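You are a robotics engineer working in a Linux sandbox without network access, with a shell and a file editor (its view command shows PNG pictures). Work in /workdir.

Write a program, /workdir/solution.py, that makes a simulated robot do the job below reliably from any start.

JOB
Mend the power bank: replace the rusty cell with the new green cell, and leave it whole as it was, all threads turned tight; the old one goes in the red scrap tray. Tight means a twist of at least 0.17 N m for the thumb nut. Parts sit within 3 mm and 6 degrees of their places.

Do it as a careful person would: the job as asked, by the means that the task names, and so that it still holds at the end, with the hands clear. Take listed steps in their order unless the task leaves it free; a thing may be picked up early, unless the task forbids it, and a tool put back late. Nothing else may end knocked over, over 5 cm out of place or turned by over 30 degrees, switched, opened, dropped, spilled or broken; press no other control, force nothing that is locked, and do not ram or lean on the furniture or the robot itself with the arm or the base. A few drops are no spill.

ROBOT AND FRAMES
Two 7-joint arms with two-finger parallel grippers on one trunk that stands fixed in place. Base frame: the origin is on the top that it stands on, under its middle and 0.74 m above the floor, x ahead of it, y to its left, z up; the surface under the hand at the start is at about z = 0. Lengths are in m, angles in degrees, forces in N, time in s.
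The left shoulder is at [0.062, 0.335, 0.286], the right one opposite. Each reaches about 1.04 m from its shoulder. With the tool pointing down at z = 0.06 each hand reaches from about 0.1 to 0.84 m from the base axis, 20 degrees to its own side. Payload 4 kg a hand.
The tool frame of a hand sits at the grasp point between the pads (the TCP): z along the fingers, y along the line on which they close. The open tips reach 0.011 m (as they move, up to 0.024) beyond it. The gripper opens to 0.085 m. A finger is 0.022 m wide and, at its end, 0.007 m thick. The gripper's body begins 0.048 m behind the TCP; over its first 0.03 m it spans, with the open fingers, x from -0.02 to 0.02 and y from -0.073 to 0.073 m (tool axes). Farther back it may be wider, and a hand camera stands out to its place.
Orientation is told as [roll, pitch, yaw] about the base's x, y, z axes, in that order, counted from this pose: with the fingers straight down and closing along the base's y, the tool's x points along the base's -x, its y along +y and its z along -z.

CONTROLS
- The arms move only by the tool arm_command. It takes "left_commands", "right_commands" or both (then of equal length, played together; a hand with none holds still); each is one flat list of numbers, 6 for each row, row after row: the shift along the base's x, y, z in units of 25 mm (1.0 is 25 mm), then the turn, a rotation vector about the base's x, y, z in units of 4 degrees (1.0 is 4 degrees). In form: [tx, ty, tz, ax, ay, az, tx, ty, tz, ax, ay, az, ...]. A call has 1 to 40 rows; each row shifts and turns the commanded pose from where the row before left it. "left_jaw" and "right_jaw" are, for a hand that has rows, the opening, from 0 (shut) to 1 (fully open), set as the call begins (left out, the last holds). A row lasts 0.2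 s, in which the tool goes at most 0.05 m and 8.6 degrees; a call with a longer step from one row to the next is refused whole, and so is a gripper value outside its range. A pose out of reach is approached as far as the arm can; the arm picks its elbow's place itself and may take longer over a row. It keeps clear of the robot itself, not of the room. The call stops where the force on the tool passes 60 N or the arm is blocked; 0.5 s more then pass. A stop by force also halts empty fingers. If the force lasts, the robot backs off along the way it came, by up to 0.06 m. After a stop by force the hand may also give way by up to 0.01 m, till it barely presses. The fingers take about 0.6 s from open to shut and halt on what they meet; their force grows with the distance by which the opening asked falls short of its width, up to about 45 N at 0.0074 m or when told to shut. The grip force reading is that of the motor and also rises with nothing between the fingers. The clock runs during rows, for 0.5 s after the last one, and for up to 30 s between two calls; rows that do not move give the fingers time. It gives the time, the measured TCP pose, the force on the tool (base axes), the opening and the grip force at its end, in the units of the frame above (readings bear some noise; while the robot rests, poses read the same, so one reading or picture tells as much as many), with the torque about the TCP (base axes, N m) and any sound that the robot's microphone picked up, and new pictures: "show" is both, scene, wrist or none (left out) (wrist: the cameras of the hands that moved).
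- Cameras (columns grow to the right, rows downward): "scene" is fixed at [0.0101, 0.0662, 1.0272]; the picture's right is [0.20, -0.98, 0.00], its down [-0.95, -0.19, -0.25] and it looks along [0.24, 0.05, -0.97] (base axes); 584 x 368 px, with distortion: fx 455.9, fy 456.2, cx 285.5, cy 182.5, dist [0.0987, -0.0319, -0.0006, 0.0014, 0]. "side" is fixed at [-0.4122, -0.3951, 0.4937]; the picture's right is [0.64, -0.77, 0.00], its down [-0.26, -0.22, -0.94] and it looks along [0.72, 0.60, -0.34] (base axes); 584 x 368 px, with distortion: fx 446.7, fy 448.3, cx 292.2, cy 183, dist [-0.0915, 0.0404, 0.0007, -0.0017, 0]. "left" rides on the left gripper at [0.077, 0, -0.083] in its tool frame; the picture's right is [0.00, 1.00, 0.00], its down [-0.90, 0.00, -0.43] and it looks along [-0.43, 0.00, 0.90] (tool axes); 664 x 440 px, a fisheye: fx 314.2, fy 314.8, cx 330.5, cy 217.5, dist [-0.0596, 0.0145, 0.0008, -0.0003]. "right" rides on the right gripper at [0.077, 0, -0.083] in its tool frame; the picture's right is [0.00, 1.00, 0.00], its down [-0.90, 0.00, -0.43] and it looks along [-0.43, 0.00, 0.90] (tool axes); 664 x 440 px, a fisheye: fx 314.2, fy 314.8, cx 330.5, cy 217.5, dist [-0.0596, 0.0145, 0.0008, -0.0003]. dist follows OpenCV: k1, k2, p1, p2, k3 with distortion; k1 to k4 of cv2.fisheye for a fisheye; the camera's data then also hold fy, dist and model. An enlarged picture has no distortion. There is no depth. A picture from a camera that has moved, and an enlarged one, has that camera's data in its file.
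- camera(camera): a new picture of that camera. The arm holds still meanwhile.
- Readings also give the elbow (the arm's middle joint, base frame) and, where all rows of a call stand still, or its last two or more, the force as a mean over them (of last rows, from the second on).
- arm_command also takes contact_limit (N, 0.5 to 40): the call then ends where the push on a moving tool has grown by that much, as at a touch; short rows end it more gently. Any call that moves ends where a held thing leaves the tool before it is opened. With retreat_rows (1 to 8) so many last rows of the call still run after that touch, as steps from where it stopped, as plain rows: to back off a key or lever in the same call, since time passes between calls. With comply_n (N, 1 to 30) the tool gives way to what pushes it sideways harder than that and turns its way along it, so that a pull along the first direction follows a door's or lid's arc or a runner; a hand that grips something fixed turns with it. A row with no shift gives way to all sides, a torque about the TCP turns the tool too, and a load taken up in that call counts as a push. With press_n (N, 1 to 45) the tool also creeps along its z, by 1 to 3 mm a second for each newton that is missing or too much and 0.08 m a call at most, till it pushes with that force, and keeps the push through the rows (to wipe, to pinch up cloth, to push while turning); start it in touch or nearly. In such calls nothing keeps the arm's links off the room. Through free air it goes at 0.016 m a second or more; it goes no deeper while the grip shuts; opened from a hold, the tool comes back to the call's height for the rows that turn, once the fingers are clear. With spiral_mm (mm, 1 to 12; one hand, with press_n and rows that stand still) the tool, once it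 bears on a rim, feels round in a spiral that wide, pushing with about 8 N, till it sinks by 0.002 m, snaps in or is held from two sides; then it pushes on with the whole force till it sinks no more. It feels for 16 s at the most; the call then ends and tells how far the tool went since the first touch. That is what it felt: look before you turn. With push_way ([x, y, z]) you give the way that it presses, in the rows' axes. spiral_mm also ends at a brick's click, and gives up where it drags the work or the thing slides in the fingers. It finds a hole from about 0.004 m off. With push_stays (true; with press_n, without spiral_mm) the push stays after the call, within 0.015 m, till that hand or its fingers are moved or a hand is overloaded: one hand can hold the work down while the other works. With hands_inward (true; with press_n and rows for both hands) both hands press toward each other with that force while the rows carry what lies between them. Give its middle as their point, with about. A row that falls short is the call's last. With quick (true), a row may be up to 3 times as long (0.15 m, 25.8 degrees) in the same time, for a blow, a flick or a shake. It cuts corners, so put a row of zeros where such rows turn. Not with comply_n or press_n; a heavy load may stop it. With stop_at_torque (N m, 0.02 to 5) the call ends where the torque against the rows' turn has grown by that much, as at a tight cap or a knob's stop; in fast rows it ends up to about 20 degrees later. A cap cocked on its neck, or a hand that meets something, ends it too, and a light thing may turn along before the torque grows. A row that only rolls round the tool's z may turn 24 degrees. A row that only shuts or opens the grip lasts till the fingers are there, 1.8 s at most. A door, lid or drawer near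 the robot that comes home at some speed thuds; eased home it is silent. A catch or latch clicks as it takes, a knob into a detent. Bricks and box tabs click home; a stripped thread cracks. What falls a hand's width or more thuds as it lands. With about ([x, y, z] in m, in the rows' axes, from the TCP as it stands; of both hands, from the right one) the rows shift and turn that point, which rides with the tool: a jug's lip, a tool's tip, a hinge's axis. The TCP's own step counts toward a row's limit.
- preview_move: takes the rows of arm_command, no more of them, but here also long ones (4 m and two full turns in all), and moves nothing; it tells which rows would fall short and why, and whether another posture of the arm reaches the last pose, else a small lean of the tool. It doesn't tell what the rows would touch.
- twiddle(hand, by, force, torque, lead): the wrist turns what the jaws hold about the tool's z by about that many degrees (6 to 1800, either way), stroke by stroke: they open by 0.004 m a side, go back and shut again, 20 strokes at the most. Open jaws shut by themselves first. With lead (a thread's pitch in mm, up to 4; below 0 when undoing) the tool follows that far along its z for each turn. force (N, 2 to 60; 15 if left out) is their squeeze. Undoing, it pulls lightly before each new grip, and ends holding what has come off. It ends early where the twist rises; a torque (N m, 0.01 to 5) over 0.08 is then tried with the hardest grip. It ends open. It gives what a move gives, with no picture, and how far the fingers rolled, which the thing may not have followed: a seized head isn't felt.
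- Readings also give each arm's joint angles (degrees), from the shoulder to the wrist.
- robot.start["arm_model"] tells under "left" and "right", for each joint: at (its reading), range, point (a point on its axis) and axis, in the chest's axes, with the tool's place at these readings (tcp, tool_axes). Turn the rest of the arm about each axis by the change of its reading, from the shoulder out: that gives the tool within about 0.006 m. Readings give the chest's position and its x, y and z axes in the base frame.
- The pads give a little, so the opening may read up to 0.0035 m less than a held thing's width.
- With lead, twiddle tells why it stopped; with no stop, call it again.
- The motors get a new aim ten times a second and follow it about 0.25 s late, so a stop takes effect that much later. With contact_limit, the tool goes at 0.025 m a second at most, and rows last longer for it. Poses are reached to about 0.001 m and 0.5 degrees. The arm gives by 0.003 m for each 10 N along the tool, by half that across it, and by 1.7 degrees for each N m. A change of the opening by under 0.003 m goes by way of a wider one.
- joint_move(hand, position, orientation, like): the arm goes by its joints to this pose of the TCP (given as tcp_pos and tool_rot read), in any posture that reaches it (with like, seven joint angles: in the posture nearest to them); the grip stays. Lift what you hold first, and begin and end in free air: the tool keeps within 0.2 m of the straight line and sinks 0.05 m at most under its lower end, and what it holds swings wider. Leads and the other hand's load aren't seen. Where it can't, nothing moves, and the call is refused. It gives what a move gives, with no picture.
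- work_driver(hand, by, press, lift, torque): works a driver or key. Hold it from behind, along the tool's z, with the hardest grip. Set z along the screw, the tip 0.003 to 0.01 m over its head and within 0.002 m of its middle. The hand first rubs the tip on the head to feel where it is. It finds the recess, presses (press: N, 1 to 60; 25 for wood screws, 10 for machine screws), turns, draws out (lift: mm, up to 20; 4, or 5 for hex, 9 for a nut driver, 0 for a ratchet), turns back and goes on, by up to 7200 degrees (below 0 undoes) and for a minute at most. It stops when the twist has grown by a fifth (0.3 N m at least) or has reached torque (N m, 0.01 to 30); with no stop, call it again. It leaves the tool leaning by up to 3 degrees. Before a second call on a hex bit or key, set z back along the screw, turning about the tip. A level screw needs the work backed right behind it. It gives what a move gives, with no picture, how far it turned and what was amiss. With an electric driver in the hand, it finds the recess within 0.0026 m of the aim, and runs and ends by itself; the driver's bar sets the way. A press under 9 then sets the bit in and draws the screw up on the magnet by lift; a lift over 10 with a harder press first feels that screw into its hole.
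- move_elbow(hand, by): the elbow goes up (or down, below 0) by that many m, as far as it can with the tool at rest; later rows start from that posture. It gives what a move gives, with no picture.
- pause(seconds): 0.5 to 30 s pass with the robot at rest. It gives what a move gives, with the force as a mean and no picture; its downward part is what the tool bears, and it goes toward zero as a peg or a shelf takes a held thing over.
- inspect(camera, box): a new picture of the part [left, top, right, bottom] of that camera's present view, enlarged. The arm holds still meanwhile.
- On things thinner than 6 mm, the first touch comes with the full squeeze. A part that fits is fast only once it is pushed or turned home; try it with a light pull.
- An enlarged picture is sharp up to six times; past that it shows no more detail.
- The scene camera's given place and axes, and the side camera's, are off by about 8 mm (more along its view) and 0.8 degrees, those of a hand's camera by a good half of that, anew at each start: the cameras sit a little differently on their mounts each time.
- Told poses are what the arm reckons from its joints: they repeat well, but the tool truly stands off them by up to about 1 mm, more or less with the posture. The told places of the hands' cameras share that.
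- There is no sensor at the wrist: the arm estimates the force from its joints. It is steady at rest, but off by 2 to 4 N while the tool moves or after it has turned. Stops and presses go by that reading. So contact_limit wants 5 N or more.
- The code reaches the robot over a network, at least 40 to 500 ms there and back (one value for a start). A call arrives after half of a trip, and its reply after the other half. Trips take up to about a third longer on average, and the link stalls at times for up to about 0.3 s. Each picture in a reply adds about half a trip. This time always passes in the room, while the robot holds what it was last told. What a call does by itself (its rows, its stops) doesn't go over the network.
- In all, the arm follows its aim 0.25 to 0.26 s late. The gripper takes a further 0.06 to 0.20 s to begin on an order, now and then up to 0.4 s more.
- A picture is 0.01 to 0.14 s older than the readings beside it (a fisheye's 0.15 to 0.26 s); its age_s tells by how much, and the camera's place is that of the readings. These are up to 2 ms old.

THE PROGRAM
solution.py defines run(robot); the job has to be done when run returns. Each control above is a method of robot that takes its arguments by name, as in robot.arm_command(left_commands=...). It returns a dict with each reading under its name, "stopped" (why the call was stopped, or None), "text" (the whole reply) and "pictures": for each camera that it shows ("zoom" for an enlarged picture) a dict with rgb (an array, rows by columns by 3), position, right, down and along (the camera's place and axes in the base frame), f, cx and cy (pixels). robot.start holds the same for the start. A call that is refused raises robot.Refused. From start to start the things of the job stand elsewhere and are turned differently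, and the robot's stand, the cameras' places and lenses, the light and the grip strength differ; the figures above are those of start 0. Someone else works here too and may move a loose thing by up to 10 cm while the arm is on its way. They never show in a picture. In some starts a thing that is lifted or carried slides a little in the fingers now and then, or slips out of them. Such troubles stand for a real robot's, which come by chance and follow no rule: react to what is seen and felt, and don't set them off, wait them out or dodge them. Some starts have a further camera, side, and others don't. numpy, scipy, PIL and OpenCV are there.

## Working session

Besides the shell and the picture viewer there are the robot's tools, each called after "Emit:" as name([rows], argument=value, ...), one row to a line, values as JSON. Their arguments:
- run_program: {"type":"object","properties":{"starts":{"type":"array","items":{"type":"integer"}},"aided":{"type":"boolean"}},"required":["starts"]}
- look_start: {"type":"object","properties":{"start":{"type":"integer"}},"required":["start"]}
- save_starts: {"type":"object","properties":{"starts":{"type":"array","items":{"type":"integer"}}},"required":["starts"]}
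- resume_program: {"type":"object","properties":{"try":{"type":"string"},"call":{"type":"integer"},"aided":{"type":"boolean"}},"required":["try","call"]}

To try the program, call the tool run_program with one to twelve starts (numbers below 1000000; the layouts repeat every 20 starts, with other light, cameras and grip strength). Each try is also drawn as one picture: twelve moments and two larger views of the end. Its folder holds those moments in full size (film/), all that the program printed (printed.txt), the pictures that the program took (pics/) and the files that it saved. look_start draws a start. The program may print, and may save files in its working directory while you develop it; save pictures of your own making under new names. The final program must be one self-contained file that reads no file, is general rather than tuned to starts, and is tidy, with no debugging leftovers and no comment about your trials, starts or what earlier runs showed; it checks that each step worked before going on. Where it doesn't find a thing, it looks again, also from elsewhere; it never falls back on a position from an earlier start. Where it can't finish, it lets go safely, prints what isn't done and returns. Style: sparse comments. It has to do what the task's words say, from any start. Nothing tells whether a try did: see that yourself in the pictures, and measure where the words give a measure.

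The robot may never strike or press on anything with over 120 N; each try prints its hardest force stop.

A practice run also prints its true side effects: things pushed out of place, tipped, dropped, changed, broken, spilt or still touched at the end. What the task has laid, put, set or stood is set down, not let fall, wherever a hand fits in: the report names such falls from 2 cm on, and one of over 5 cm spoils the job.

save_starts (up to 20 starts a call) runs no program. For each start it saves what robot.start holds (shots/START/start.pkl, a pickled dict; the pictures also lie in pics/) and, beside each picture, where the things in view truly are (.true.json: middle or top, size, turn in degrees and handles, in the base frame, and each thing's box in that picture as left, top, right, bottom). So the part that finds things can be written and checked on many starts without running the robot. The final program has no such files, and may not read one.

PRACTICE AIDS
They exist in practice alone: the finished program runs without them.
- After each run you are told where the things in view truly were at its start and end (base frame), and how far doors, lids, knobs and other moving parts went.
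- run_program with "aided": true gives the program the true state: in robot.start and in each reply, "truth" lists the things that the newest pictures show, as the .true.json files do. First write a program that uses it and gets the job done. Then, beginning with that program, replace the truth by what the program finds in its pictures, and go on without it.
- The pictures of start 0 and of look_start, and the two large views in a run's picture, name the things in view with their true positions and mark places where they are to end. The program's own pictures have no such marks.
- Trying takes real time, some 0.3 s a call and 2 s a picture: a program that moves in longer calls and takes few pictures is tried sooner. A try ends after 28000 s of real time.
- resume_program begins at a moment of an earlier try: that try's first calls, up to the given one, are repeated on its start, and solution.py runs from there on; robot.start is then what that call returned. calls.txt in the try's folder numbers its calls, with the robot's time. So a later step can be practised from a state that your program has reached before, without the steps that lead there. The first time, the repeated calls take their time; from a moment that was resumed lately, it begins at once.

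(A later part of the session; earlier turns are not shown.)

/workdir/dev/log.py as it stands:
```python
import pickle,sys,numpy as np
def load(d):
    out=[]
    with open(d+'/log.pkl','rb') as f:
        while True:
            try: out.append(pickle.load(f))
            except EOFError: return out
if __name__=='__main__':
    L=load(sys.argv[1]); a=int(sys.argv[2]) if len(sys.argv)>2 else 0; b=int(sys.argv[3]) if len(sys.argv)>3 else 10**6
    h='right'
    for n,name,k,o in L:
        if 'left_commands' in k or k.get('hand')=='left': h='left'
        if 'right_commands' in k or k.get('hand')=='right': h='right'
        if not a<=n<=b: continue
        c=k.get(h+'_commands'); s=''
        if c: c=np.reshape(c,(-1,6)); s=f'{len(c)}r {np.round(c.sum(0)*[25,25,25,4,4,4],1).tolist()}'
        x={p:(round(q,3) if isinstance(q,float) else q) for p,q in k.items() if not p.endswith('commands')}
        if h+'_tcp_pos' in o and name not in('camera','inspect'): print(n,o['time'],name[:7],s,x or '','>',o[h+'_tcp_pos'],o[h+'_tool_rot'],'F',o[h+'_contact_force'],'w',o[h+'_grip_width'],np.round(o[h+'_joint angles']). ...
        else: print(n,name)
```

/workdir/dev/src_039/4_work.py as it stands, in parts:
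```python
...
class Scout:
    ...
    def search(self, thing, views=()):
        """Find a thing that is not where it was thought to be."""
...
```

```bash
cd /workdir && grep -n "== 8" runs/039_start156/out.txt | head -2; awk '/== 8/{f=1} f' runs/039_start156/out.txt | head -40 | cut -c1-220
```

```text
83:[313 649s] == 8 put back the contact board
90:[325 667s] == 8 put back the contact board
[313 649s] == 8 put back the contact board
[314 649s]    grip contact board right turn 30 lean 0
[320 657s]    locate contact board True [ 78.8 170.6   1.5] 29.9 tilt 0.0 [0.97 0.98] err [-1.2 -0.4 -4.5] yaw -0.1 Ttilt 0
[321 659s]      align 1 [-0.3  0.1 -0.1  0.2 -0.2  0. ]
[322 661s]      touch False [ 0.1 -0.1 -0.1] z 27.4 F [2.7, -1.0, 1.2]
Trying to put back the contact board: the fingers missed the contact board
[323 662s] !! TROUBLE; recover
[325 667s] == 8 put back the contact board
[326 667s]    grip contact board right turn 30 lean 0
[337 685s]    search contact board [ 91.1 248.9   1.9] 30 tilt 0 err [-1.9 -1.1 -4.1] yaw 0.4 Ttilt 0
[337 685s]    locate contact board False [ 91.1 248.9   1.9] 30.4 tilt 0.0 [0.48 0.89 0.97] err [-1.9 -1.1 -4.1] yaw 0.4 Ttilt 0
[345 685s]    grip contact board right turn 120 lean 30
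[365 712s]    locate contact board True [ 91.  249.2   1.1] 30.7 tilt 0.0 [0.66 0.84] err [-2.  -0.8 -4.9] yaw 0.7 Ttilt 0
[366 716s]      touch False [-0.5 -0.2  0.3] z 40.7 F [1.6, 0.3, 1.6]
[370 722s]      align 4 [-0.1 -0.6 -0.3 -0.  -0.1 -0.1]
[371 723s]      touch False [0.1 0.6 0.3] z 29.7 F [-2.5, 0.9, 3.1]
[378 728s]      touch False [ 0.  -0.5 -0.1] z 59.5 F [0.8, 0.3, -1.3]
Trying to put back the contact board: the right arm fell short
[383 734s] !! TROUBLE; recover
Trying to put back the contact board: the right arm fell short
[393 741s] !! TROUBLE; recover
Trying to put back the contact board: the right arm fell short
[403 748s] !! TROUBLE; recover
[410 752s] ** SLIP contact board at [ 96.5 241.2 124.2]
Trying to put back the contact board: the load slipped out of the fingers
[411 754s] !! TROUBLE; recover
Trying to put back the contact board: the right arm fell short
[417 761s] !! TROUBLE; recover
Trying to put back the contact board: the right arm fell short
[423 767s] !! TROUBLE; recover
Trying to put back the contact board: the right arm fell short
[429 774s] !! TROUBLE; recover
Trying to put back the contact board: the right arm fell short
[435 780s] !! TROUBLE; recover
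Trying to put back the contact board: the right arm fell short
[441 786s] !! TROUBLE; recover
Trying to put back the contact board: the right arm fell short
[447 792s] !! TROUBLE; recover
Trying to put back the contact board: the right arm fell short
[453 798s] !! TROUBLE; recover
```

```bash
cd /workdir && for f in $(grep -l "spiral:" runs/*/out.txt); do echo "## $f"; grep -B5 -A4 "spiral:" $f | cut -c1-200; done | head -170
```

```text
## runs/020_start1/out.txt
[355 767s]    hold first thumb nut [ 0.3  0.1 22.1] d [-0.   0.1 -0.4 -0.   0.2  0. ] [1.] w 0.0243 err [-0.2  0.   0.9] yaw 0.0 Ttilt 1
[361 773s]    stud [227.9 -21.9 108.6] moved [0.3 0.1 0.6] [0.82 0.91]
[363 773s]    hold first thumb nut [ 0.4  0.1 22.1] d [ 0.1 -0.  -0.1 -0.   0.3  0. ] [1.] w 0.0243 err [0.5 0.5 0.2] yaw 0.0 Ttilt 0
[364 777s]      align 1 [-0.3 -0.3 -0.1  0.   0.2 -0.1]
[365 779s]      touch True [0.3 0.4 5.7] z 131.8 F [-0.2, -2.1, 1.4]
[366 788s] spiral: stopped in row 2 (right hand): it sank and bears again, or is held from two sides; the commanded pose is now the measured one 
[405 900s] twiddle: the grip shut on nothing 
[406 902s] twiddle: the jaws are shut, and hold nothing 
[407 904s] twiddle: the jaws are shut, and hold nothing 
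Trying to tighten the first nut: the first thumb nut does not come tight
--
[476 1059s]    hold second thumb nut [ 0.2  0.2 21.5] d [-0.3  0.2 -0.5  0.   0.   0. ] [0.78] w 0.0243 err [0.3 0.4 0.8] yaw 0.0 Ttilt 0
[482 1066s]    stud [ 228.4 -157.8  108.1] moved [-0.3  0.2  0.1] [0.93 0.96]
[484 1066s]    hold second thumb nut [ 0.1  0.2 21.2] d [-0.1  0.  -0.2  0.   0.3  0. ] [0.97] w 0.0243 err [-0.4 -0.2  0.7] yaw 0.0 Ttilt 0
[486 1072s]      align 2 [-0.   0.1  0.9  0.1 -0.2 -0.1]
[487 1073s]      touch True [-0.1  0.1  5.2] z 131.4 F [-0.1, 1.8, 2.6]
[488 1091s] spiral:  
[528 1268s] twiddle: the grip shut on nothing 
[529 1270s] twiddle: the jaws are shut, and hold nothing 
Trying to tighten the second nut: the second thumb nut does not come tight
[529 1270s] !! TROUBLE; recover
## runs/021_start18/out.txt
[396 794s]    hold second thumb nut [-1.   1.3 18.8] d [-0.8  1.3 -0.9  0.  -0.5 -0. ] [0.84] w 0.0249 err [0.3 0.  0.6] yaw 0.0 Ttilt 0
[402 799s]    stud [ 228.1 -108.   108.6] moved [0.7 1.  0.6] [0.58 0.25]
[404 799s]    hold second thumb nut [-1.1  1.2 18.7] d [-0.1 -0.1 -0.1 -0.   0.1 -0. ] [0.86] w 0.0249 err [0.  0.6 0.9] yaw 0.0 Ttilt 0
[406 803s]      align 2 [ 0.2 -0.1  0.3  0.   0.1  0.2]
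[407 804s]      touch True [-0.7  0.1 10.1] z 133.9 F [-0.5, -0.8, 0.4]
[408 814s] spiral: stopped in row 2 (right hand): it sank and bears again, or is held from two sides; the commanded pose is now the measured one 
[447 943s] twiddle: the twist at the wrist rose to the torque asked for 
[450 947s] end; real 1548
## runs/034_start117/out.txt
[558 1430s]    hold second thumb nut [-1.7  1.2 19.5] d [-1.7  1.2 -0.1  0.  -0.8 -0. ] [0.86] w 0.0244 err [1.  0.7 1.3] yaw 0.0 Ttilt 1
[564 1437s]    stud [ 229.2 -107.7  108.4] moved [-0.5 -0.4  0.4] [0.34 0.7 ]
[566 1437s]    hold second thumb nut [-1.6  0.6 19.2] d [ 0.1 -0.6 -0.3 -0.   0.9  0. ] [0.95] w 0.0244 err [ 1.  -0.1  0.7] yaw 0.0 Ttilt 0
[568 1445s]      align 2 [ 0.1 -0.1  0.5  0.1  0.  -0.2]
[569 1446s]      touch True [0.4 0.  9. ] z 133.5 F [-1.6, -0.1, 0.7]
[570 1464s] spiral:  
[609 1608s] twiddle: the twist at the wrist rose to the torque asked for 
[615 1620s]    nut sits [ 229.  -107.9  105.6] [0.9  0.98]
[616 1622s] end; real 2278
## runs/034_start120/out.txt
[377 714s]    stud [227.3 128.5 108.6] moved [ 0.5 -0.2  0.6] [0.74 0.85]
[379 714s]    hold first thumb nut [ 0.4 -0.  20. ] d [ 0.   0.  -0.2 -0.  -0.1 -0. ] [0.89] w 0.0248 err [-0.   0.6  1.8] yaw 0.0 Ttilt 0
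[380 717s]      align 1 [-0.   0.1  0.4  0.  -0.1 -0.2]
[382 719s] ** SLIP first thumb nut at [227.8 128.9 134.1]
[383 720s]      touch True [0.1 0.  9. ] z 134.2 F [-1.2, -0.9, 2.6]
[384 736s] spiral:  
Trying to tighten the first nut: the first thumb nut does not go onto its stud
[384 736s] !! TROUBLE; recover
[385 738s]      touch False [ 2.   0.1 -3.1] z 147.4 F [-0.6, -1.5, -1.0]
[389 744s]    hold first thumb nut [ 0.8 -0.2 21.2] d [ 0.4 -0.2  1.3  0.   0.7  0. ] [1.] w 0.0248 err [-0.7  0.6  1.8] yaw 0.0 Ttilt 5
## runs/037_start138/out.txt
[1358 2042s]    hold first thumb nut [-1.7  0.7 19. ] d [-1.5  0.7 -0.8  0.   0.1  0. ] [0.94] w 0.0248 err [1.6 0.7 1.4] yaw 0.0 Ttilt 0
[1364 2046s]    stud [229.1  28.2 108.4] moved [0.1 0.3 0.4] [0.74 0.9 ]
[1366 2046s]    hold first thumb nut [-1.6  0.3 19.7] d [ 0.1 -0.5  0.7  0.  -0.3 -0. ] [0.91] w 0.0248 err [1.  0.3 0. ] yaw 0.0 Ttilt 0
[1370 2053s]      align 4 [ 0.2  0.4 -0.5  0.1 -0.2 -0.3]
[1371 2054s]      touch True [0.5 0.2 9.2] z 133.2 F [1.7, 0.5, 0.4]
[1372 2072s] spiral:  
[1411 2192s] twiddle: the twist at the wrist rose to the torque asked for 
[1417 2198s]    nut sits [228.9  28.2 105.3] [1.   0.98]
[1417 2198s] == 11 tighten the second nut
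[1418 2198s]    grip second thumb nut right turn 60 lean 0
## runs/037_start203/out.txt
[335 697s]    hold first thumb nut [ 0.3  0.2 18.9] d [ 0.1  0.2 -0.4  0.  -0.4 -0. ] [0.9] w 0.0246 err [0.2 0.3 0.3] yaw 0.0 Ttilt 1
[341 702s]    stud [227.4 128.6 108.6] moved [0.3 0.  0.6] [0.61 0.89]
[343 702s]    hold first thumb nut [ 0.4  0.1 18.8] d [ 0.1 -0.  -0.2  0.  -0.1  0. ] [0.91] w 0.0246 err [0.4 0.7 0.7] yaw 0.0 Ttilt 1
[345 708s]      align 2 [ 0.1 -0.1 -0.3  0.3 -0.1 -0.1]
[346 709s]      touch True [0.4 0.8 9.9] z 133.1 F [-1.3, -1.9, -2.4]
[347 727s] spiral:  
[386 865s] twiddle: the twist at the wrist rose to the torque asked for 
[392 875s]    nut sits [228.2 128.1 106.1] [1. 1.]
[392 875s] == 11 tighten the second nut
[393 875s]    grip second thumb nut right turn 45 lean 0
## runs/039_start157/out.txt
[404 793s]    stud [227.9  28.8 108.7] moved [-0.1  0.2  0.7] [0.58 0.8 ]
[406 793s]    hold first thumb nut [-0.6  0.4 19. ] d [-0.3 -0.2 -0.2  0.   0.1  0. ] [0.96] w 0.0245 err [-0.5  0.9  0.8] yaw 0.0 Ttilt 1
[409 799s]      align 3 [-0.  -0.3 -0.   0.   0.   0.1]
[411 802s] ** SLIP first thumb nut at [227.5  28.5 132.4]
[412 803s]      touch True [0.2 0.2 8.7] z 132.5 F [-0.8, -1.1, 1.3]
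[413 820s] spiral:  
[452 912s] twiddle: the jaws are shut, and hold nothing 
[453 914s] twiddle: the jaws are shut, and hold nothing 
[454 916s] twiddle: the jaws are shut, and hold nothing 
Trying to tighten the first nut: the first thumb nut does not come tight
```

```bash
cd /workdir && python3 dev/log.py runs/034_start117 568 572 | cut -c1-230; echo; python3 dev/log.py runs/037_start138 1370 1374 | cut -c1-230; echo; python3 dev/log.py runs/037_start203 345 349 | cut -c1-230; echo;  python3 dev/log.py runs/039_start157 409 415 | cut -c1-230; echo; python3 dev/log.py runs/021_start18 406 410 | cut -c1-230; python3 - <<'E'
import sys; sys.path.insert(0,'dev')
from log import load
for d in ['034_start117','037_start138','037_start203','039_start157','021_start18']:
    for n,name,k,o in load('runs/'+d):
        if 'spiral_mm' in k: print(d,repr(o['text'][:700]))
E
```

```text
568 1444.6 arm_com 4r [-0.1, 0.0, 0.5, 0.1, -0.3, -0.2]  > [0.2281, -0.1075, 0.1385] [0.0, 0.1, -16.8] F [0.7, 0.6, -3.4] w 0.0244 [13, 18, -48, 129, 21, 40, 87] 
569 1446.4 arm_com 7r [0.0, 0.0, -14.0, 0.0, 0.0, 0.0] {'contact_limit': 6} > [0.2285, -0.1075, 0.1335] [-0.1, 0.1, -16.9] F [-1.6, -0.1, 0.7] w 0.0244 [14, 19, -48, 130, 22, 39, 86] stopped in row 4 (right hand): the force on the
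570 1464.0 arm_com 2r [0.0, 0.0, 0.0, 0.0, 0.0, 0.0] {'press_n': 8, 'spiral_mm': 4} > [0.2278, -0.1116, 0.1288] [0.5, 0.1, -20.6] F [-0.3, 4.7, 7.4] w 0.0244 [14, 19, -46, 131, 22, 37, 82] 
571 1467.7 arm_com 11r [0.0, 0.0, 0.0, 0.3, 1.9, -220.0]  > [0.2285, -0.1136, 0.1286] [-1.5, -0.1, 119.3] F [1.9, 3.9, 8.9] w 0.0244 [114, 39, 92, 135, -49, 57, -51] 
572 1470.2 arm_com 2r [0.0, 0.0, 0.0, 0.0, 0.0, 0.0] {'right_jaw': 0.388} > [0.2289, -0.1127, 0.1285] [-1.2, 0.1, 119.4] F [0.0, -0.5, 2.4] w 0.0332 [114, 39, 92, 135, -49, 57, -51] 

1370 2052.7 arm_com 4r [0.3, 0.1, -0.1, -0.0, -0.1, -0.1]  > [0.2277, 0.0284, 0.138] [0.2, -0.2, -5.7] F [-1.0, 6.0, -4.7] w 0.0248 [54, 25, -15, 110, 9, 45, 100] 
1371 2054.1 arm_com 7r [0.0, 0.0, -14.0, 0.0, 0.0, 0.0] {'contact_limit': 6} > [0.2282, 0.0286, 0.1332] [0.4, -0.3, -5.7] F [1.7, 0.5, 0.4] w 0.0248 [54, 26, -15, 111, 10, 44, 100] stopped in row 4 (right hand): the force on the t
1372 2071.5 arm_com 2r [0.0, 0.0, 0.0, 0.0, 0.0, 0.0] {'press_n': 8, 'spiral_mm': 4} > [0.2265, 0.0277, 0.1297] [0.1, -0.5, -5.6] F [3.6, -3.1, 9.1] w 0.0248 [53, 26, -17, 111, 11, 44, 98] 
1373 2075.2 arm_com 11r [0.0, 0.0, 0.0, 1.9, 0.2, -220.0]  > [0.2275, 0.0275, 0.1288] [-0.7, 0.9, 134.7] F [3.2, -8.5, 14.9] w 0.0248 [112, 44, 74, 113, -48, 62, -62] 
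1374 2076.8 arm_com 2r [0.0, 0.0, 0.0, 0.0, 0.0, 0.0] {'right_jaw': 0.388} > [0.2275, 0.0275, 0.1288] [-0.7, 0.9, 134.7] F [-2.0, -3.8, 6.0] w 0.0329 [112, 43, 74, 114, -48, 62, -62] 

345 707.9 arm_com 4r [0.3, 0.2, 0.2, -0.2, 0.0, 0.0]  > [0.2282, 0.1284, 0.1372] [0.3, 0.5, 0.4] F [-1.4, -1.7, -0.7] w 0.0246 [91, 37, 34, 94, -24, 57, 132] 
346 709.4 arm_com 7r [0.0, 0.0, -14.0, 0.0, 0.0, 0.0] {'contact_limit': 6} > [0.2286, 0.1292, 0.1331] [0.6, 0.5, 0.4] F [-1.3, -1.9, -2.4] w 0.0246 [90, 37, 34, 94, -25, 56, 132] stopped in row 4 (right hand): the force on the too
347 727.0 arm_com 2r [0.0, 0.0, 0.0, 0.0, 0.0, 0.0] {'press_n': 8, 'spiral_mm': 4} > [0.2274, 0.1297, 0.1292] [-0.3, 0.0, -0.1] F [9.5, -7.7, 6.3] w 0.0246 [89, 37, 30, 93, -22, 56, 129] 
348 731.7 arm_com 11r [0.0, 0.0, 0.0, -0.0, -1.2, -220.0]  > [0.2267, 0.1303, 0.1284] [0.4, 1.6, 140.2] F [6.1, -5.5, 6.6] w 0.0246 [106, 49, 64, 93, -45, 68, -72] 
349 734.1 arm_com 2r [0.0, 0.0, 0.0, 0.0, 0.0, 0.0] {'right_jaw': 0.388} > [0.2267, 0.1295, 0.128] [0.2, 1.5, 140.1] F [-1.0, 1.3, -0.8] w 0.0331 [107, 49, 64, 94, -45, 68, -72] 

409 799.3 arm_com 4r [-0.2, -0.3, 0.5, -0.0, -0.0, -0.1]  > [0.2273, 0.0282, 0.1378] [-0.1, 0.3, -4.1] F [-1.8, -2.8, 1.4] w 0.0245 [62, 25, -4, 110, 2, 45, 109] 
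410 800.5 arm_com 2r [0.0, 0.0, -5.6, 0.0, 0.0, 0.0] {'contact_limit': 6} > [0.2275, 0.0285, 0.1326] [-0.1, 0.3, -4.1] F [-1.3, 0.0, 1.6] w 0.0245 [61, 25, -4, 111, 2, 44, 109] 
411 801.6 arm_com 1r [0, 0, 0, 0, 0, 0] {'right_jaw': 0.382} > [0.2275, 0.0285, 0.1324] [-0.1, 0.3, -4.1] F [-0.4, -0.5, 1.6] w 0.0324 [61, 25, -4, 111, 2, 44, 109] 
412 802.9 arm_com 2r [0, 0, 0, 0, 0, 0] {'right_jaw': 0.0} > [0.2275, 0.0284, 0.1325] [-0.1, 0.3, -4.1] F [-0.8, -1.1, 1.3] w 0.0245 [62, 25, -4, 111, 2, 44, 109] 
413 820.2 arm_com 2r [0.0, 0.0, 0.0, 0.0, 0.0, 0.0] {'press_n': 8, 'spiral_mm': 4} > [0.2152, 0.0288, 0.1275] [0.1, -0.6, -3.6] F [4.7, -0.9, 10.4] w 0.0245 [62, 25, -6, 112, 4, 42, 105] 
414 824.2 arm_com 11r [0.0, 0.0, 0.0, 2.3, 0.2, -220.0]  > [0.2196, 0.0282, 0.1314] [-2.1, 0.8, 136.2] F [11.9, -2.2, 14.1] w 0.0247 [115, 42, 75, 115, -48, 59, -62] 
415 826.4 arm_com 2r [0.0, 0.0, 0.0, 0.0, 0.0, 0.0] {'right_jaw': 0.388} > [0.2208, 0.0276, 0.1318] [-2.6, 0.9, 136.0] F [1.8, 3.1, -1.0] w 0.0331 [115, 42, 75, 116, -48, 59, -62] 

406 803.1 arm_com 4r [-0.1, 0.0, -0.4, -0.1, 0.0, 0.3]  > [0.2263, -0.11, 0.1378] [0.1, 0.5, -17.1] F [1.9, -0.7, 1.4] w 0.0249 [18, 16, -41, 130, 16, 39, 92] 
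407 804.4 arm_com 7r [0.0, 0.0, -14.0, 0.0, 0.0, 0.0] {'contact_limit': 6} > [0.2256, -0.1099, 0.1339] [0.1, 0.4, -17.1] F [-0.5, -0.8, 0.4] w 0.0249 [18, 17, -41, 130, 17, 38, 91] stopped in row 3 (right hand): the force on the t
408 813.9 arm_com 2r [0.0, 0.0, 0.0, 0.0, 0.0, 0.0] {'press_n': 8, 'spiral_mm': 4} > [0.2266, -0.113, 0.1298] [1.3, 0.3, -17.5] F [-0.7, 4.1, 1.5] w 0.0249 [17, 17, -41, 132, 18, 35, 91] stopped in row 2 (right hand): it sank and 
409 817.3 arm_com 11r [0.0, 0.0, 0.0, 0.4, 5.1, -219.9]  > [0.227, -0.1128, 0.1288] [-0.7, -1.4, 122.8] F [1.4, 6.8, -5.1] w 0.0249 [113, 40, 94, 135, -50, 60, -44] 
410 819.1 arm_com 2r [0.0, 0.0, 0.0, 0.0, 0.0, 0.0] {'right_jaw': 0.388} > [0.2271, -0.1128, 0.1287] [-0.5, -1.2, 122.8] F [0.3, 1.8, -2.8] w 0.0328 [112, 40, 93, 135, -50, 60, -44] 
034_start117 'time: 1464.0\nleft_tcp_pos: [0.0253, 0.5421, 0.4408]\nleft_tool_rot: [0.1, -0.2, -80.0]\nleft_contact_force: [-1.5, 1.6, 2.9]\nleft_mean force: [-1.74, 2.06, 2.2]\nleft_moment: [-0.17, 0.04, -0.24]\nleft_grip_width: 0.0852\nleft_finger_force: 0.0\nleft_joint angles: [-37.5, -20.5, 37.1, 93.9, 12.4, 102.6, -24.5]\nleft_elbow: [-0.0579, 0.2481, 0.6811]\nright_tcp_pos: [0.2278, -0.1116, 0.1288]\nright_tool_rot: [0.5, 0.1, -20.6]\nright_contact_force: [-0.3, 4.7, 7.4]\nright_mean force: [-1.66, 1.96, 7.65]\nright_moment: [0.0, -0.2, -0.16]\nright_grip_width: 0.0244\nright_finger_force: 45.0\nright_joint angles: [14.0, 19.0, -46.5, 131.1, 22.5, 37.3, 82.4]\nright_elbow: [0.1902, -0.3052, 0.6851]\nright joints allow'
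037_start138 'time: 2071.5\nleft_tcp_pos: [0.0257, 0.542, 0.4402]\nleft_tool_rot: [-0.1, -0.2, -79.9]\nleft_contact_force: [0.1, 2.6, -1.1]\nleft_mean force: [-0.1, 2.92, -1.29]\nleft_moment: [-0.35, -0.23, 0.63]\nleft_grip_width: 0.0852\nleft_finger_force: 0.1\nleft_joint angles: [-34.7, -21.3, 38.0, 94.1, 13.2, 102.8, -26.4]\nleft_elbow: [-0.0659, 0.251, 0.679]\nright_tcp_pos: [0.2265, 0.0277, 0.1297]\nright_tool_rot: [0.1, -0.5, -5.6]\nright_contact_force: [3.6, -3.1, 9.1]\nright_mean force: [2.23, 1.01, 7.44]\nright_moment: [-0.1, 0.15, -0.15]\nright_grip_width: 0.0248\nright_finger_force: 34.6\nright_joint angles: [52.9, 26.2, -16.6, 111.2, 11.1, 43.8, 98.5]\nright_elbow: [0.1749, -0.1871, 0.6639]\nright joints allow a'
037_start203 'time: 727.0\nleft_tcp_pos: [0.0235, 0.542, 0.4397]\nleft_tool_rot: [0.2, -0.3, -80.2]\nleft_contact_force: [-3.2, -2.0, 4.2]\nleft_mean force: [-3.2, -1.8, 4.13]\nleft_moment: [0.31, -0.57, -0.17]\nleft_grip_width: 0.085\nleft_finger_force: 0.0\nleft_joint angles: [-62.8, -15.5, 24.8, 93.7, 6.3, 100.6, -11.9]\nleft_elbow: [0.005, 0.235, 0.692]\nright_tcp_pos: [0.2274, 0.1297, 0.1292]\nright_tool_rot: [-0.3, 0.0, -0.1]\nright_contact_force: [9.5, -7.7, 6.3]\nright_mean force: [0.95, 0.47, 6.21]\nright_moment: [-0.21, -0.1, -0.02]\nright_grip_width: 0.0246\nright_finger_force: 44.0\nright_joint angles: [88.9, 37.2, 30.3, 93.3, -21.5, 55.7, 128.6]\nright_elbow: [0.0711, -0.073, 0.619]\nright joints allow a turn a'
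039_start157 'time: 820.2\nleft_tcp_pos: [0.0268, 0.5411, 0.4393]\nleft_tool_rot: [0.2, -0.4, -79.9]\nleft_contact_force: [2.0, 0.6, 1.2]\nleft_mean force: [1.35, -0.08, 0.76]\nleft_moment: [0.16, 0.29, -0.03]\nleft_grip_width: 0.0852\nleft_finger_force: 0.1\nleft_joint angles: [-25.2, -24.4, 41.1, 94.3, 15.8, 104.3, -32.5]\nleft_elbow: [-0.0969, 0.2641, 0.671]\nright_tcp_pos: [0.2152, 0.0288, 0.1275]\nright_tool_rot: [0.1, -0.6, -3.6]\nright_contact_force: [4.7, -0.9, 10.4]\nright_mean force: [-0.08, 0.54, 8.38]\nright_moment: [0.19, -0.11, -0.09]\nright_grip_width: 0.0245\nright_finger_force: 38.0\nright_joint angles: [62.5, 25.0, -5.8, 112.4, 4.4, 42.5, 105.4]\nright_elbow: [0.1469, -0.1748, 0.6681]\nright joints allow a'
021_start18 'time: 813.9\nleft_tcp_pos: [0.0255, 0.5416, 0.4401]\nleft_tool_rot: [0.1, -0.2, -80.1]\nleft_contact_force: [0.3, 0.6, 0.8]\nleft_mean force: [0.16, 0.25, 0.49]\nleft_moment: [-0.39, 0.05, -0.15]\nleft_grip_width: 0.0851\nleft_finger_force: 0.1\nleft_joint angles: [-39.5, -20.1, 36.2, 94.0, 11.8, 102.3, -23.3]\nleft_elbow: [-0.053, 0.245, 0.682]\nright_tcp_pos: [0.2266, -0.113, 0.1298]\nright_tool_rot: [1.3, 0.3, -17.5]\nright_contact_force: [-0.7, 4.1, 1.5]\nright_mean force: [0.69, 1.03, 7.91]\nright_moment: [-0.12, 0.12, 0.03]\nright_grip_width: 0.0249\nright_finger_force: 31.3\nright_joint angles: [17.2, 16.6, -40.9, 132.1, 17.8, 35.3, 91.1]\nright_elbow: [0.173, -0.302, 0.6901]\nright joints allow a turn '
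```

```bash
cd /workdir && python3 dev/log.py runs/039_start156 337 412 | cut -c1-250
```

```text
337 camera
338 preview_move
339 preview_move
340 preview_move
341 preview_move
342 preview_move
343 preview_move
344 preview_move
345 preview_move
346 689.8 arm_com 2r [0.0, 0.0, 0.0, 0.0, 0.0, 0.0] {'right_jaw': np.float64(0.553)} > [0.0917, 0.1836, 0.2012] [0.2, -0.3, 24.9] F [-2.3, 3.3, -5.1] w 0.0469 [81, 33, -10, 81, 6, 66, 114] 
347 691.8 arm_com 5r [0.0, 0.0, 103.8, 0.0, 0.0, 0.0]  > [0.0915, 0.184, 0.3049] [0.1, -0.2, 24.9] F [0.6, 4.3, -6.2] w 0.0469 [81, 29, -9, 68, 4, 83, 115] 
348 693.0 arm_com 3r [6.2, 1.1, 0.0, -0.2, 0.1, -15.4]  > [0.0984, 0.1844, 0.3046] [-0.2, 0.4, 9.4] F [-1.2, 3.5, -5.6] w 0.0469 [82, 30, -6, 68, 3, 83, 102] 
349 694.1 move_el  {'hand': 'right', 'by': 0.3} > [0.0983, 0.1845, 0.3045] [-0.2, 0.3, 9.6] F [-1.9, 3.9, -5.0] w 0.0469 [82, 30, -6, 68, 3, 83, 102] 
350 695.3 arm_com 3r [9.4, 1.6, 0.0, 0.0, 0.0, -23.0]  > [0.1073, 0.1866, 0.3049] [-0.3, 0.3, -13.8] F [-0.7, 2.3, -4.0] w 0.0469 [84, 30, -2, 67, 0, 84, 81] 
351 696.3 move_el  {'hand': 'right', 'by': 0.3} > [0.1074, 0.1866, 0.305] [-0.3, 0.3, -13.7] F [-1.4, 2.8, -3.4] w 0.0469 [84, 30, -2, 67, 0, 83, 81] 
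352 697.5 arm_com 3r [9.5, 1.4, 0.0, 0.0, 0.0, -23.0]  > [0.1174, 0.188, 0.3052] [-0.3, 0.2, -36.7] F [1.4, 0.7, -4.1] w 0.0469 [86, 30, 5, 67, -3, 84, 62] 
353 698.5 move_el  {'hand': 'right', 'by': 0.3} > [0.1173, 0.1879, 0.3051] [-0.3, 0.2, -36.6] F [1.8, -0.2, -3.2] w 0.0469 [86, 30, 5, 67, -3, 84, 62] 
354 699.7 arm_com 3r [9.5, 1.2, 0.0, 0.0, 0.0, -23.0]  > [0.1268, 0.189, 0.3047] [0.0, -0.1, -59.8] F [1.1, 0.8, -1.0] w 0.0469 [88, 30, 9, 67, -5, 84, 41] 
355 700.7 move_el  {'hand': 'right', 'by': 0.3} > [0.1267, 0.1889, 0.305] [0.0, -0.1, -59.6] F [1.8, 1.3, -0.2] w 0.0469 [88, 30, 9, 67, -5, 84, 41] 
356 702.0 arm_com 3r [0.0, 0.0, 0.0, 19.4, 11.4, -0.0]  > [0.1259, 0.1892, 0.305] [-0.1, 22.6, -60.0] F [0.0, 1.0, -2.0] w 0.0469 [76, 19, 4, 89, -21, 59, 56] 
357 703.0 move_el  {'hand': 'right', 'by': 0.3} > [0.1264, 0.1893, 0.3045] [-0.2, 22.6, -60.0] F [0.4, 3.2, -2.8] w 0.0469 [76, 19, 4, 89, -21, 59, 57] 
358 704.2 arm_com 3r [0.0, 0.0, 0.0, 6.5, 3.8, 0.0]  > [0.1263, 0.1891, 0.3045] [-0.3, 30.1, -59.6] F [1.0, 1.7, -1.1] w 0.0469 [70, 17, 1, 95, -30, 53, 67] 
359 705.2 move_el  {'hand': 'right', 'by': 0.3} > [0.1263, 0.1892, 0.3045] [-0.3, 30.0, -59.6] F [0.8, 2.3, -1.0] w 0.0469 [70, 17, 1, 95, -30, 53, 67] 
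360 707.5 arm_com 8r [-0.2, 0.2, -222.0, 0.1, -0.2, -0.1]  > [0.1265, 0.189, 0.0825] [0.3, 30.1, -59.7] F [1.0, 2.1, -3.2] w 0.0469 [59, 38, -15, 113, -53, 17, 101] 
361 camera
362 709.2 arm_com 3r [0.0, 0.0, 22.5, 0.0, 0.0, 0.0]  > [0.1266, 0.1894, 0.1053] [0.4, 30.1, -59.7] F [1.3, 3.6, -3.5] w 0.0469 [61, 35, -12, 112, -51, 21, 96] 
363 710.5 arm_com 3r [-11.4, 18.6, -0.3, -0.3, 0.2, 0.3]  > [0.1154, 0.2075, 0.1046] [-0.3, 30.0, -59.6] F [3.8, 1.3, -3.2] w 0.0469 [65, 36, -10, 109, -49, 22, 93] 
364 711.8 arm_com 3r [-0.2, 0.5, -9.6, 0.1, -0.2, -0.1]  > [0.1154, 0.2084, 0.0955] [-0.3, 30.1, -59.5] F [0.6, 2.1, -1.9] w 0.0469 [65, 37, -10, 109, -51, 22, 95] 
365 camera
366 715.8 arm_com 10r [-16.0, 26.7, -55.1, 0.0, -0.3, 0.0] {'contact_limit': 9} > [0.0989, 0.2349, 0.0407] [0.2, 29.8, -59.3] F [1.6, 0.3, 1.6] w 0.0469 [65, 46, -15, 106, -54, 13, 99] 
367 717.0 arm_com 3r [-0.5, 1.9, -3.8, 0.1, 0.3, 0.1]  > [0.0985, 0.2364, 0.0363] [0.0, 30.4, -59.4] F [0.1, 0.9, 0.8] w 0.0469 [63, 47, -17, 106, -54, 12, 100] 
368 718.5 arm_com 4r [-0.1, 0.3, 0.5, -0.2, -0.1, 0.1]  > [0.0984, 0.2373, 0.0366] [0.1, 30.0, -59.4] F [0.7, 1.5, 1.0] w 0.0469 [64, 47, -16, 106, -54, 12, 99] 
369 720.1 arm_com 4r [-0.0, -0.3, 0.2, -0.0, 0.1, 0.1]  > [0.0981, 0.2372, 0.0376] [0.1, 30.0, -59.4] F [-0.6, -0.1, 1.6] w 0.0469 [64, 47, -16, 106, -54, 13, 99] 
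370 721.5 arm_com 4r [0.2, -0.2, -0.5, -0.0, 0.1, 0.1]  > [0.0983, 0.2362, 0.0366] [0.1, 29.9, -59.4] F [2.1, 1.2, -1.7] w 0.0469 [64, 47, -16, 106, -54, 12, 99] 
371 723.2 arm_com 5r [-2.2, 4.4, -7.2, 0.0, 0.1, 0.1] {'contact_limit': 9} > [0.0962, 0.2412, 0.0297] [0.1, 29.9, -58.9] F [-2.5, 0.9, 3.1] w 0.0469 [64, 48, -16, 105, -53, 12, 99] 
372 724.5 arm_com 2r [0.0, 0.0, 0.0, 0.0, 0.0, 0.0] {'right_jaw': 0.0} > [0.0963, 0.2413, 0.0297] [0.1, 29.9, -58.9] F [-2.6, 0.1, 3.1] w 0.028 [64, 48, -16, 105, -53, 12, 99] 
373 preview_move
374 preview_move
375 preview_move
376 preview_move
377 preview_move
378 728.0 arm_com 8r [0.0, 0.0, 29.9, 0.0, 0.0, 0.0] {'contact_limit': 20} > [0.0963, 0.2408, 0.0595] [0.1, 29.9, -58.9] F [0.8, 0.3, -1.3] w 0.028 [68, 44, -11, 105, -53, 18, 96] 
379 729.6 arm_com 16r [0.0, 0.0, 335.5, 0.0, 0.0, 0.0]  > [0.0966, 0.2404, 0.1278] [-0.1, 30.0, -59.0] F [0.3, -0.8, -1.5] w 0.028 [73, 35, -3, 103, -46, 28, 84] 
380 730.5 arm_com 13r [-0.3, 0.4, 267.2, 0.0, -0.2, 0.0]  > [0.0969, 0.2405, 0.1272] [-0.1, 30.0, -59.1] F [0.7, -0.8, -2.6] w 0.028 [73, 36, -3, 103, -46, 28, 84] 
381 731.4 move_el  {'hand': 'right', 'by': 0.3} > [0.0969, 0.2406, 0.1273] [-0.1, 30.0, -59.0] F [0.9, -1.1, -3.2] w 0.028 [73, 35, -3, 103, -46, 28, 84] 
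382 732.3 arm_com 13r [-0.6, 0.2, 267.7, 0.0, -0.2, 0.0]  > [0.0969, 0.2406, 0.1273] [-0.1, 30.0, -59.0] F [0.2, -1.1, -3.0] w 0.028 [73, 35, -3, 103, -46, 28, 84] 
383 734.0 arm_com 5r [-0.6, 0.2, -67.8, 0.0, -0.2, 0.0]  > [0.0957, 0.2411, 0.0591] [-0.1, 30.0, -59.0] F [-1.6, 0.8, -1.6] w 0.028 [68, 44, -11, 105, -53, 18, 96] 
384 preview_move
385 preview_move
386 preview_move
387 preview_move
388 preview_move
389 736.8 arm_com 16r [0.0, 0.0, 335.9, 0.0, 0.0, 0.0]  > [0.0959, 0.2415, 0.1209] [-0.1, 30.0, -59.0] F [1.9, 1.4, -5.0] w 0.028 [73, 36, -3, 103, -47, 27, 85] 
390 737.7 arm_com 13r [-0.2, -0.4, 274.1, 0.0, 0.0, 0.0]  > [0.0959, 0.2413, 0.1208] [-0.1, 30.0, -59.1] F [2.8, 1.4, -4.4] w 0.028 [73, 36, -3, 103, -47, 27, 86] 
391 738.7 move_el  {'hand': 'right', 'by': 0.3} > [0.0959, 0.2413, 0.1208] [-0.1, 30.0, -59.1] F [2.2, 1.6, -4.5] w 0.028 [73, 36, -3, 103, -47, 27, 86] 
392 739.5 arm_com 13r [-0.2, -0.2, 274.2, -0.0, 0.0, 0.1]  > [0.0959, 0.2413, 0.1208] [-0.1, 30.0, -59.0] F [2.6, 1.6, -4.0] w 0.028 [73, 36, -3, 103, -47, 27, 86] 
393 741.2 arm_com 5r [-0.2, -0.2, -61.7, 0.0, 0.0, 0.0]  > [0.0957, 0.2412, 0.0591] [-0.1, 30.0, -59.0] F [-0.2, 1.8, -0.6] w 0.028 [69, 44, -10, 105, -55, 18, 97] 
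394 preview_move
395 preview_move
396 preview_move
397 preview_move
398 preview_move
399 744.2 arm_com 16r [0.0, 0.0, 335.9, 0.0, 0.0, 0.0]  > [0.0951, 0.2411, 0.1218] [-0.1, 30.0, -59.0] F [1.4, 0.6, -2.8] w 0.028 [74, 36, -2, 103, -48, 28, 86] 
400 745.0 arm_com 13r [0.6, 0.1, 273.2, 0.0, 0.0, 0.0]  > [0.0952, 0.2411, 0.1215] [-0.1, 30.0, -59.0] F [2.5, -0.9, -3.5] w 0.028 [74, 36, -2, 103, -48, 27, 86] 
401 746.0 move_el  {'hand': 'right', 'by': 0.3} > [0.0952, 0.2412, 0.1216] [-0.1, 30.0, -59.0] F [2.6, -1.1, -3.7] w 0.028 [74, 36, -2, 103, -48, 27, 86] 
402 746.9 arm_com 13r [0.5, -0.0, 273.4, 0.0, 0.0, 0.0]  > [0.0952, 0.2412, 0.1216] [-0.1, 30.0, -59.0] F [2.2, -0.5, -4.0] w 0.028 [74, 36, -2, 103, -48, 27, 86] 
403 748.5 arm_com 5r [0.5, -0.0, -62.5, 0.0, 0.0, 0.0]  > [0.096, 0.241, 0.0594] [-0.1, 30.0, -59.1] F [2.6, -0.3, -0.9] w 0.028 [68, 44, -11, 105, -53, 18, 95] 
404 preview_move
405 preview_move
406 preview_move
407 preview_move
408 preview_move
409 751.4 arm_com 13r [0.0, 0.0, 311.6, 0.0, 0.0, 0.0]  > [0.0963, 0.2414, 0.1245] [-0.1, 30.0, -59.0] F [0.1, 0.2, -1.9] w 0.028 [74, 36, -2, 103, -48, 28, 86] 
410 752.5 arm_com 1r [0, 0, 0, 0, 0, 0] {'right_jaw': 0.424} > [0.0965, 0.2412, 0.1242] [-0.1, 30.0, -59.0] F [0.7, 0.5, -1.5] w 0.0357 [74, 36, -2, 103, -48, 28, 86] 
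411 754.0 arm_com 2r [0, 0, 0, 0, 0, 0] {'right_jaw': 0.0} > [0.0965, 0.2412, 0.1242] [-0.1, 30.0, -59.0] F [1.8, 1.1, -1.4] w 0.0 [74, 36, -2, 103, -48, 28, 86] 
412 755.2 arm_com 2r [0.0, 0.0, 0.0, 0.0, 0.0, 0.0] {'right_jaw': 0.424} > [0.0964, 0.2412, 0.1241] [-0.1, 30.0, -59.0] F [1.2, 0.9, -1.6] w 0.036 [74, 36, -2, 103, -48, 28, 86] 
```

```bash
cd /workdir && python3 - <<'E'
import glob,re,numpy as np
rows=[]
for f in sorted(glob.glob('runs/03[4-9]_*/out.txt')):
    for l in open(f):
        m=re.search(r'let go (.*?) \[(.*?)\]',l)
        if m:
            p=np.array(m[2].split(),float)
            if p[2]<30 and 'rusty' not in m[1]:
                d=min(np.hypot(p[0]-62,p[1]-s*335) for s in(1,-1))
                rows.append((d,f[5:18],m[1],p))
print(len(rows))
for r in sorted(rows,key=lambda r:r[0])[:45]: print(round(r[0]),*r[1:])
E
echo; echo real slides; for f in runs/0{2[1-9],3[0-3]}_*/out.txt; do grep -q SLIP $f || grep -H " hold " $f; done | python3 -c "
import sys,re,numpy as np
for l in sys.stdin:
    m=re.search(r' d \[(.*?)\]',l); d=np.array(m[1].split(),float)
    if np.abs(d[:3]).max()>2.5 or np.abs(d[3:]).max()>3: print(l[:190].strip())
" | head -50
```

```text
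301
158 034_start113/ hood [180.  230.   23.2]
160 034_start112/ contact board [220. 310.   2.]
160 037_start132/ contact board [220. 310.   2.]
160 037_start133/ hood [220.  310.   23.2]
166 034_start112/ hood [ 80.  170.   23.2]
166 034_start116/ hood [ 80.  170.   23.2]
166 034_start120/ contact board [ 80. 170.   2.]
166 037_start132/ hood [ 80.  170.   23.2]
166 039_start140/ contact board [ 80. 170.   2.]
166 039_start145/ contact board [ 80. 170.   2.]
166 039_start152/ hood [ 80.  170.   23.2]
166 039_start156/ contact board [ 80. 170.   2.]
166 039_start159/ contact board [ 80. 170.   2.]
175 037_start202/ contact board [120. 170.   2.]
186 039_start151/ contact board [ 80. 150.   2.]
189 037_start131/ contact board [100. 150.   2.]
189 039_start155/ contact board [100. 150.   2.]
189 039_start152/ second thumb nut [240.  270.    6.5]
201 034_start115/ hood [220.  210.   23.2]
201 039_start155/ hood [220.  210.   23.2]
208 037_start132/ second thumb nut [260.  270.    6.5]
209 034_start113/ hood [ 160.  -150.    23.2]
209 037_start209/ hood [160.  150.   23.2]
227 034_start117/ contact board [160. 130.   2.]
227 034_start118/ hood [160.  130.   23.2]
227 037_start138/ hood [160.  130.   23.2]
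227 037_start138/ hood [160.  130.   23.2]
227 039_start149/ contact board [160. 130.   2.]
227 039_start157/ contact board [160. 130.   2.]
237 034_start121/ hood [180.  130.   23.2]
237 039_start141/ hood [180.  130.   23.2]
279 039_start152/ first thumb nut [320.  230.    6.5]
286 037_start142/ contact board [280. 150.   2.]
291 037_start132/ first thumb nut [340.  250.   12.4]
297 034_start112/ first thumb nut [340.  230.    6.5]
297 037_start132/ first thumb nut [340.  230.    6.5]
297 037_start132/ first thumb nut [340.  230.   12.4]
297 037_start132/ first thumb nut [340.  230.   12.4]
297 037_start132/ first thumb nut [340.  230.   12.4]
297 037_start132/ first thumb nut [340.  230.   12.4]
297 037_start132/ first thumb nut [340.  230.   12.4]
297 037_start132/ first thumb nut [340.  230.   12.4]
297 037_start132/ first thumb nut [340.  230.   12.4]
299 037_start134/ new cell [200.   70.    9.2]
303 037_start209/ second thumb nut [240.   90.    6.5]

real slides
runs/021_start0/out.txt:[151 366s]    hold second thumb nut [-0.4 -0.7 15.1] d [-0.4 -0.7 -4.4  0.  -2.2  0. ] [0.99] w 0.0244 err [-1.2  1.3  1.1] yaw 0.0 Ttilt 2
runs/022_start0/out.txt:[148 379s]    hold second thumb nut [-0.9 -0.5 14.7] d [-0.9 -0.5 -4.8  0.   2.4  0. ] [1.] w 0.0244 err [-0.6  0.3  1.3] yaw 0.0 Ttilt 3
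runs/022_start14/out.txt:[321 702s]    hold contact board [ 0.9  0.4 29.2] d [ 1.   0.4  3.1 -0.   2.8  0.8] [0.79] w 0.0161 err [ 0.2 -7.  -7.8] yaw 0.1 Ttilt 0
runs/022_start14/out.txt:[360 760s]    hold contact board [ 2.6 -0.2 29.4] d [ 1.2 -0.1 -0.1 -0.   8.8  0.2] [0.59] w 0.0161 err [ 0.8 -7.8 -8.6] yaw -0.1 Ttilt 7
runs/022_start16/out.txt:[148 363s]    hold second thumb nut [ 0.1  0.8 16.7] d [ 0.1  0.8 -2.8  0.   0.   0. ] [0.99] w 0.0244 err [-0.4 -0.8  1.3] yaw 0.0 Ttilt 0
runs/022_start16/out.txt:[314 650s]    hold hood [-0.4  0.3 27.7] d [ 0.3  0.1  5.5  0.1  0.2 -0.2] [0.93] w 0.044 err [ 0.  -0.3  1. ] yaw 0.6 Ttilt 0
runs/022_start19/out.txt:[84 214s]    hold first thumb nut [-0.6  0.9 15. ] d [-0.6  0.9 -4.5  0.   1.5  0. ] [0.99] w 0.0248 err [-0.4 -0.8  0.9] yaw 0.0 Ttilt 1
runs/022_start5/out.txt:[285 565s]    hold contact board [-0.3  0.7 26.1] d [ 0.2  0.7 -0.3  0.   4.3  0.1] [0.87] w 0.016 err [ 0.8 -0.3 -4.8] yaw 0.2 Ttilt 0
runs/022_start5/out.txt:[480 923s]    hold second thumb nut [-1.1 -0.1 16.7] d [-1.3 -0.1 -3.2 -0.  -0.4 -0. ] [0.96] w 0.0248 err [ 1.5 -0.8 -0.2] yaw 0.0 Ttilt 0
runs/022_start8/out.txt:[89 205s]    hold first thumb nut [-0.1  1.1 14.9] d [-0.1  1.1 -4.6  0.  -0.   0. ] [0.95] w 0.0245 err [ 2.4 -0.9  1. ] yaw 0.0 Ttilt 0
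runs/022_start8/out.txt:[168 385s]    hold hood [-0.7  0.8 27.2] d [ 0.   0.8  4.4  0.1  0.  -0.4] [0.98] w 0.0439 err [ 2.1 -0.4  0.1] yaw 0.4 Ttilt 0
runs/022_start8/out.txt:[304 602s]    hold new cell [-6.8  0.9 37.8] d [ 2.1  0.9  4.1 -0.   6.   0. ] [0.59] w 0.018 err [ 5.  -0.3 -1. ] yaw 0.0 Ttilt 1
runs/022_start8/out.txt:[383 725s]    hold hood [-0.3  1.  28.1] d [-0.3  1.   5.8  0.2 -0.  -0.3] [0.99] w 0.0439 err [ 1.2 -0.5  0.2] yaw 0.3 Ttilt 0
runs/030_start100/out.txt:[162 376s]    hold hood [ 0.6  0.7 29.7] d [ 0.6  0.7  7.5  0.1 -0.4 -0.2] [0.99] w 0.0439 err [1.  0.3 0.9] yaw 0.2 Ttilt 0
runs/030_start102/out.txt:[281 531s]    hold contact board [ 0.4  0.  29.4] d [ 0.4  0.   3.  -0.  -0.2 -0. ] [0.98] w 0.0161 err [ 0.5  0.  -5.2] yaw -0.3 Ttilt 0
runs/030_start103/out.txt:[412 845s]    hold second thumb nut [-0.5  0.5 16.6] d [-0.3  0.5 -2.6  0.  -1.7 -0. ] [0.96] w 0.0244 err [0.5 1.  0.6] yaw 0.0 Ttilt 1
runs/030_start105/out.txt:[86 211s]    hold first thumb nut [-0.3  0.1 14. ] d [-0.3  0.1 -5.5  0.  -0.4  0. ] [0.98] w 0.0248 err [-0.4 -0.5  1.2] yaw 0.0 Ttilt 0
runs/030_start105/out.txt:[146 352s]    hold second thumb nut [-0.7  0.1 16.9] d [-0.7  0.1 -2.6  0.  -0.8  0. ] [0.95] w 0.0244 err [ 1.9 -1.1  0.4] yaw 0.0 Ttilt 3
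runs/030_start105/out.txt:[311 613s]    hold hood [-0.3  0.4 26. ] d [ 0.2  0.4  3.6  0.1  0.2 -0.3] [0.97] w 0.0439 err [ 0.8 -0.   0.7] yaw -0.0 Ttilt 0
runs/030_start108/out.txt:[308 613s]    hold hood [ 0.2  0.2 28.6] d [ 0.3  0.2  6.3  0.1 -0.2  0.1] [0.95] w 0.0441 err [-0.3  0.7  0.1] yaw 0.1 Ttilt 0
runs/030_start109/out.txt:[187 400s]    hold contact board [ 0.2 -0.3 31.7] d [-0.1 -0.3  5.7 -0.  -0.1 -0.1] [0.99] w 0.016 err [-0.5  0.3 -5.1] yaw -0.0 Ttilt 0
runs/030_start110/out.txt:[222 451s]    hold rusty cell [ 0.1  0.6 40.9] d [ 0.3  0.6  6.6 -0.  -1.3 -0. ] [0.57] w 0.0185 err [ 1.2 -0.1  1.6] yaw 0.0 Ttilt 1
runs/032_start102/out.txt:[381 681s]    hold first thumb nut [ 3.4  1.  11.8] d [ 2.4  1.  -3.7 -0.  -1.   0. ] [0.93] w 0.0127 err [ 2.3 -1.1  3.1] yaw 0.0 Ttilt 90
runs/032_start102/out.txt:[423 733s]    hold first thumb nut [-10.7   0.7  28.5] d [ -4.5   0.7   6.1   0.  -12.9   0. ] [0.62] w 0.0247 err [ 1.1  3.3 -7.1] yaw 0.0 Ttilt 4
runs/032_start102/out.txt:[504 810s]    hold first thumb nut [-7.7  0.3 23.3] d [ 3.  -0.4 -5.3 -0.   5.4 -0. ] [0.81] w 0.0247 err [ 1.1 -1.7 -0.8] yaw 0.0 Ttilt 72
runs/033_start102/out.txt:[379 680s]    hold first thumb nut [ 2.4  0.  13.4] d [ 1.9  0.  -3.6 -0.  -0.8 -0. ] [0.91] w 0.0127 err [2.  1.2 3.1] yaw 0.0 Ttilt 91
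```

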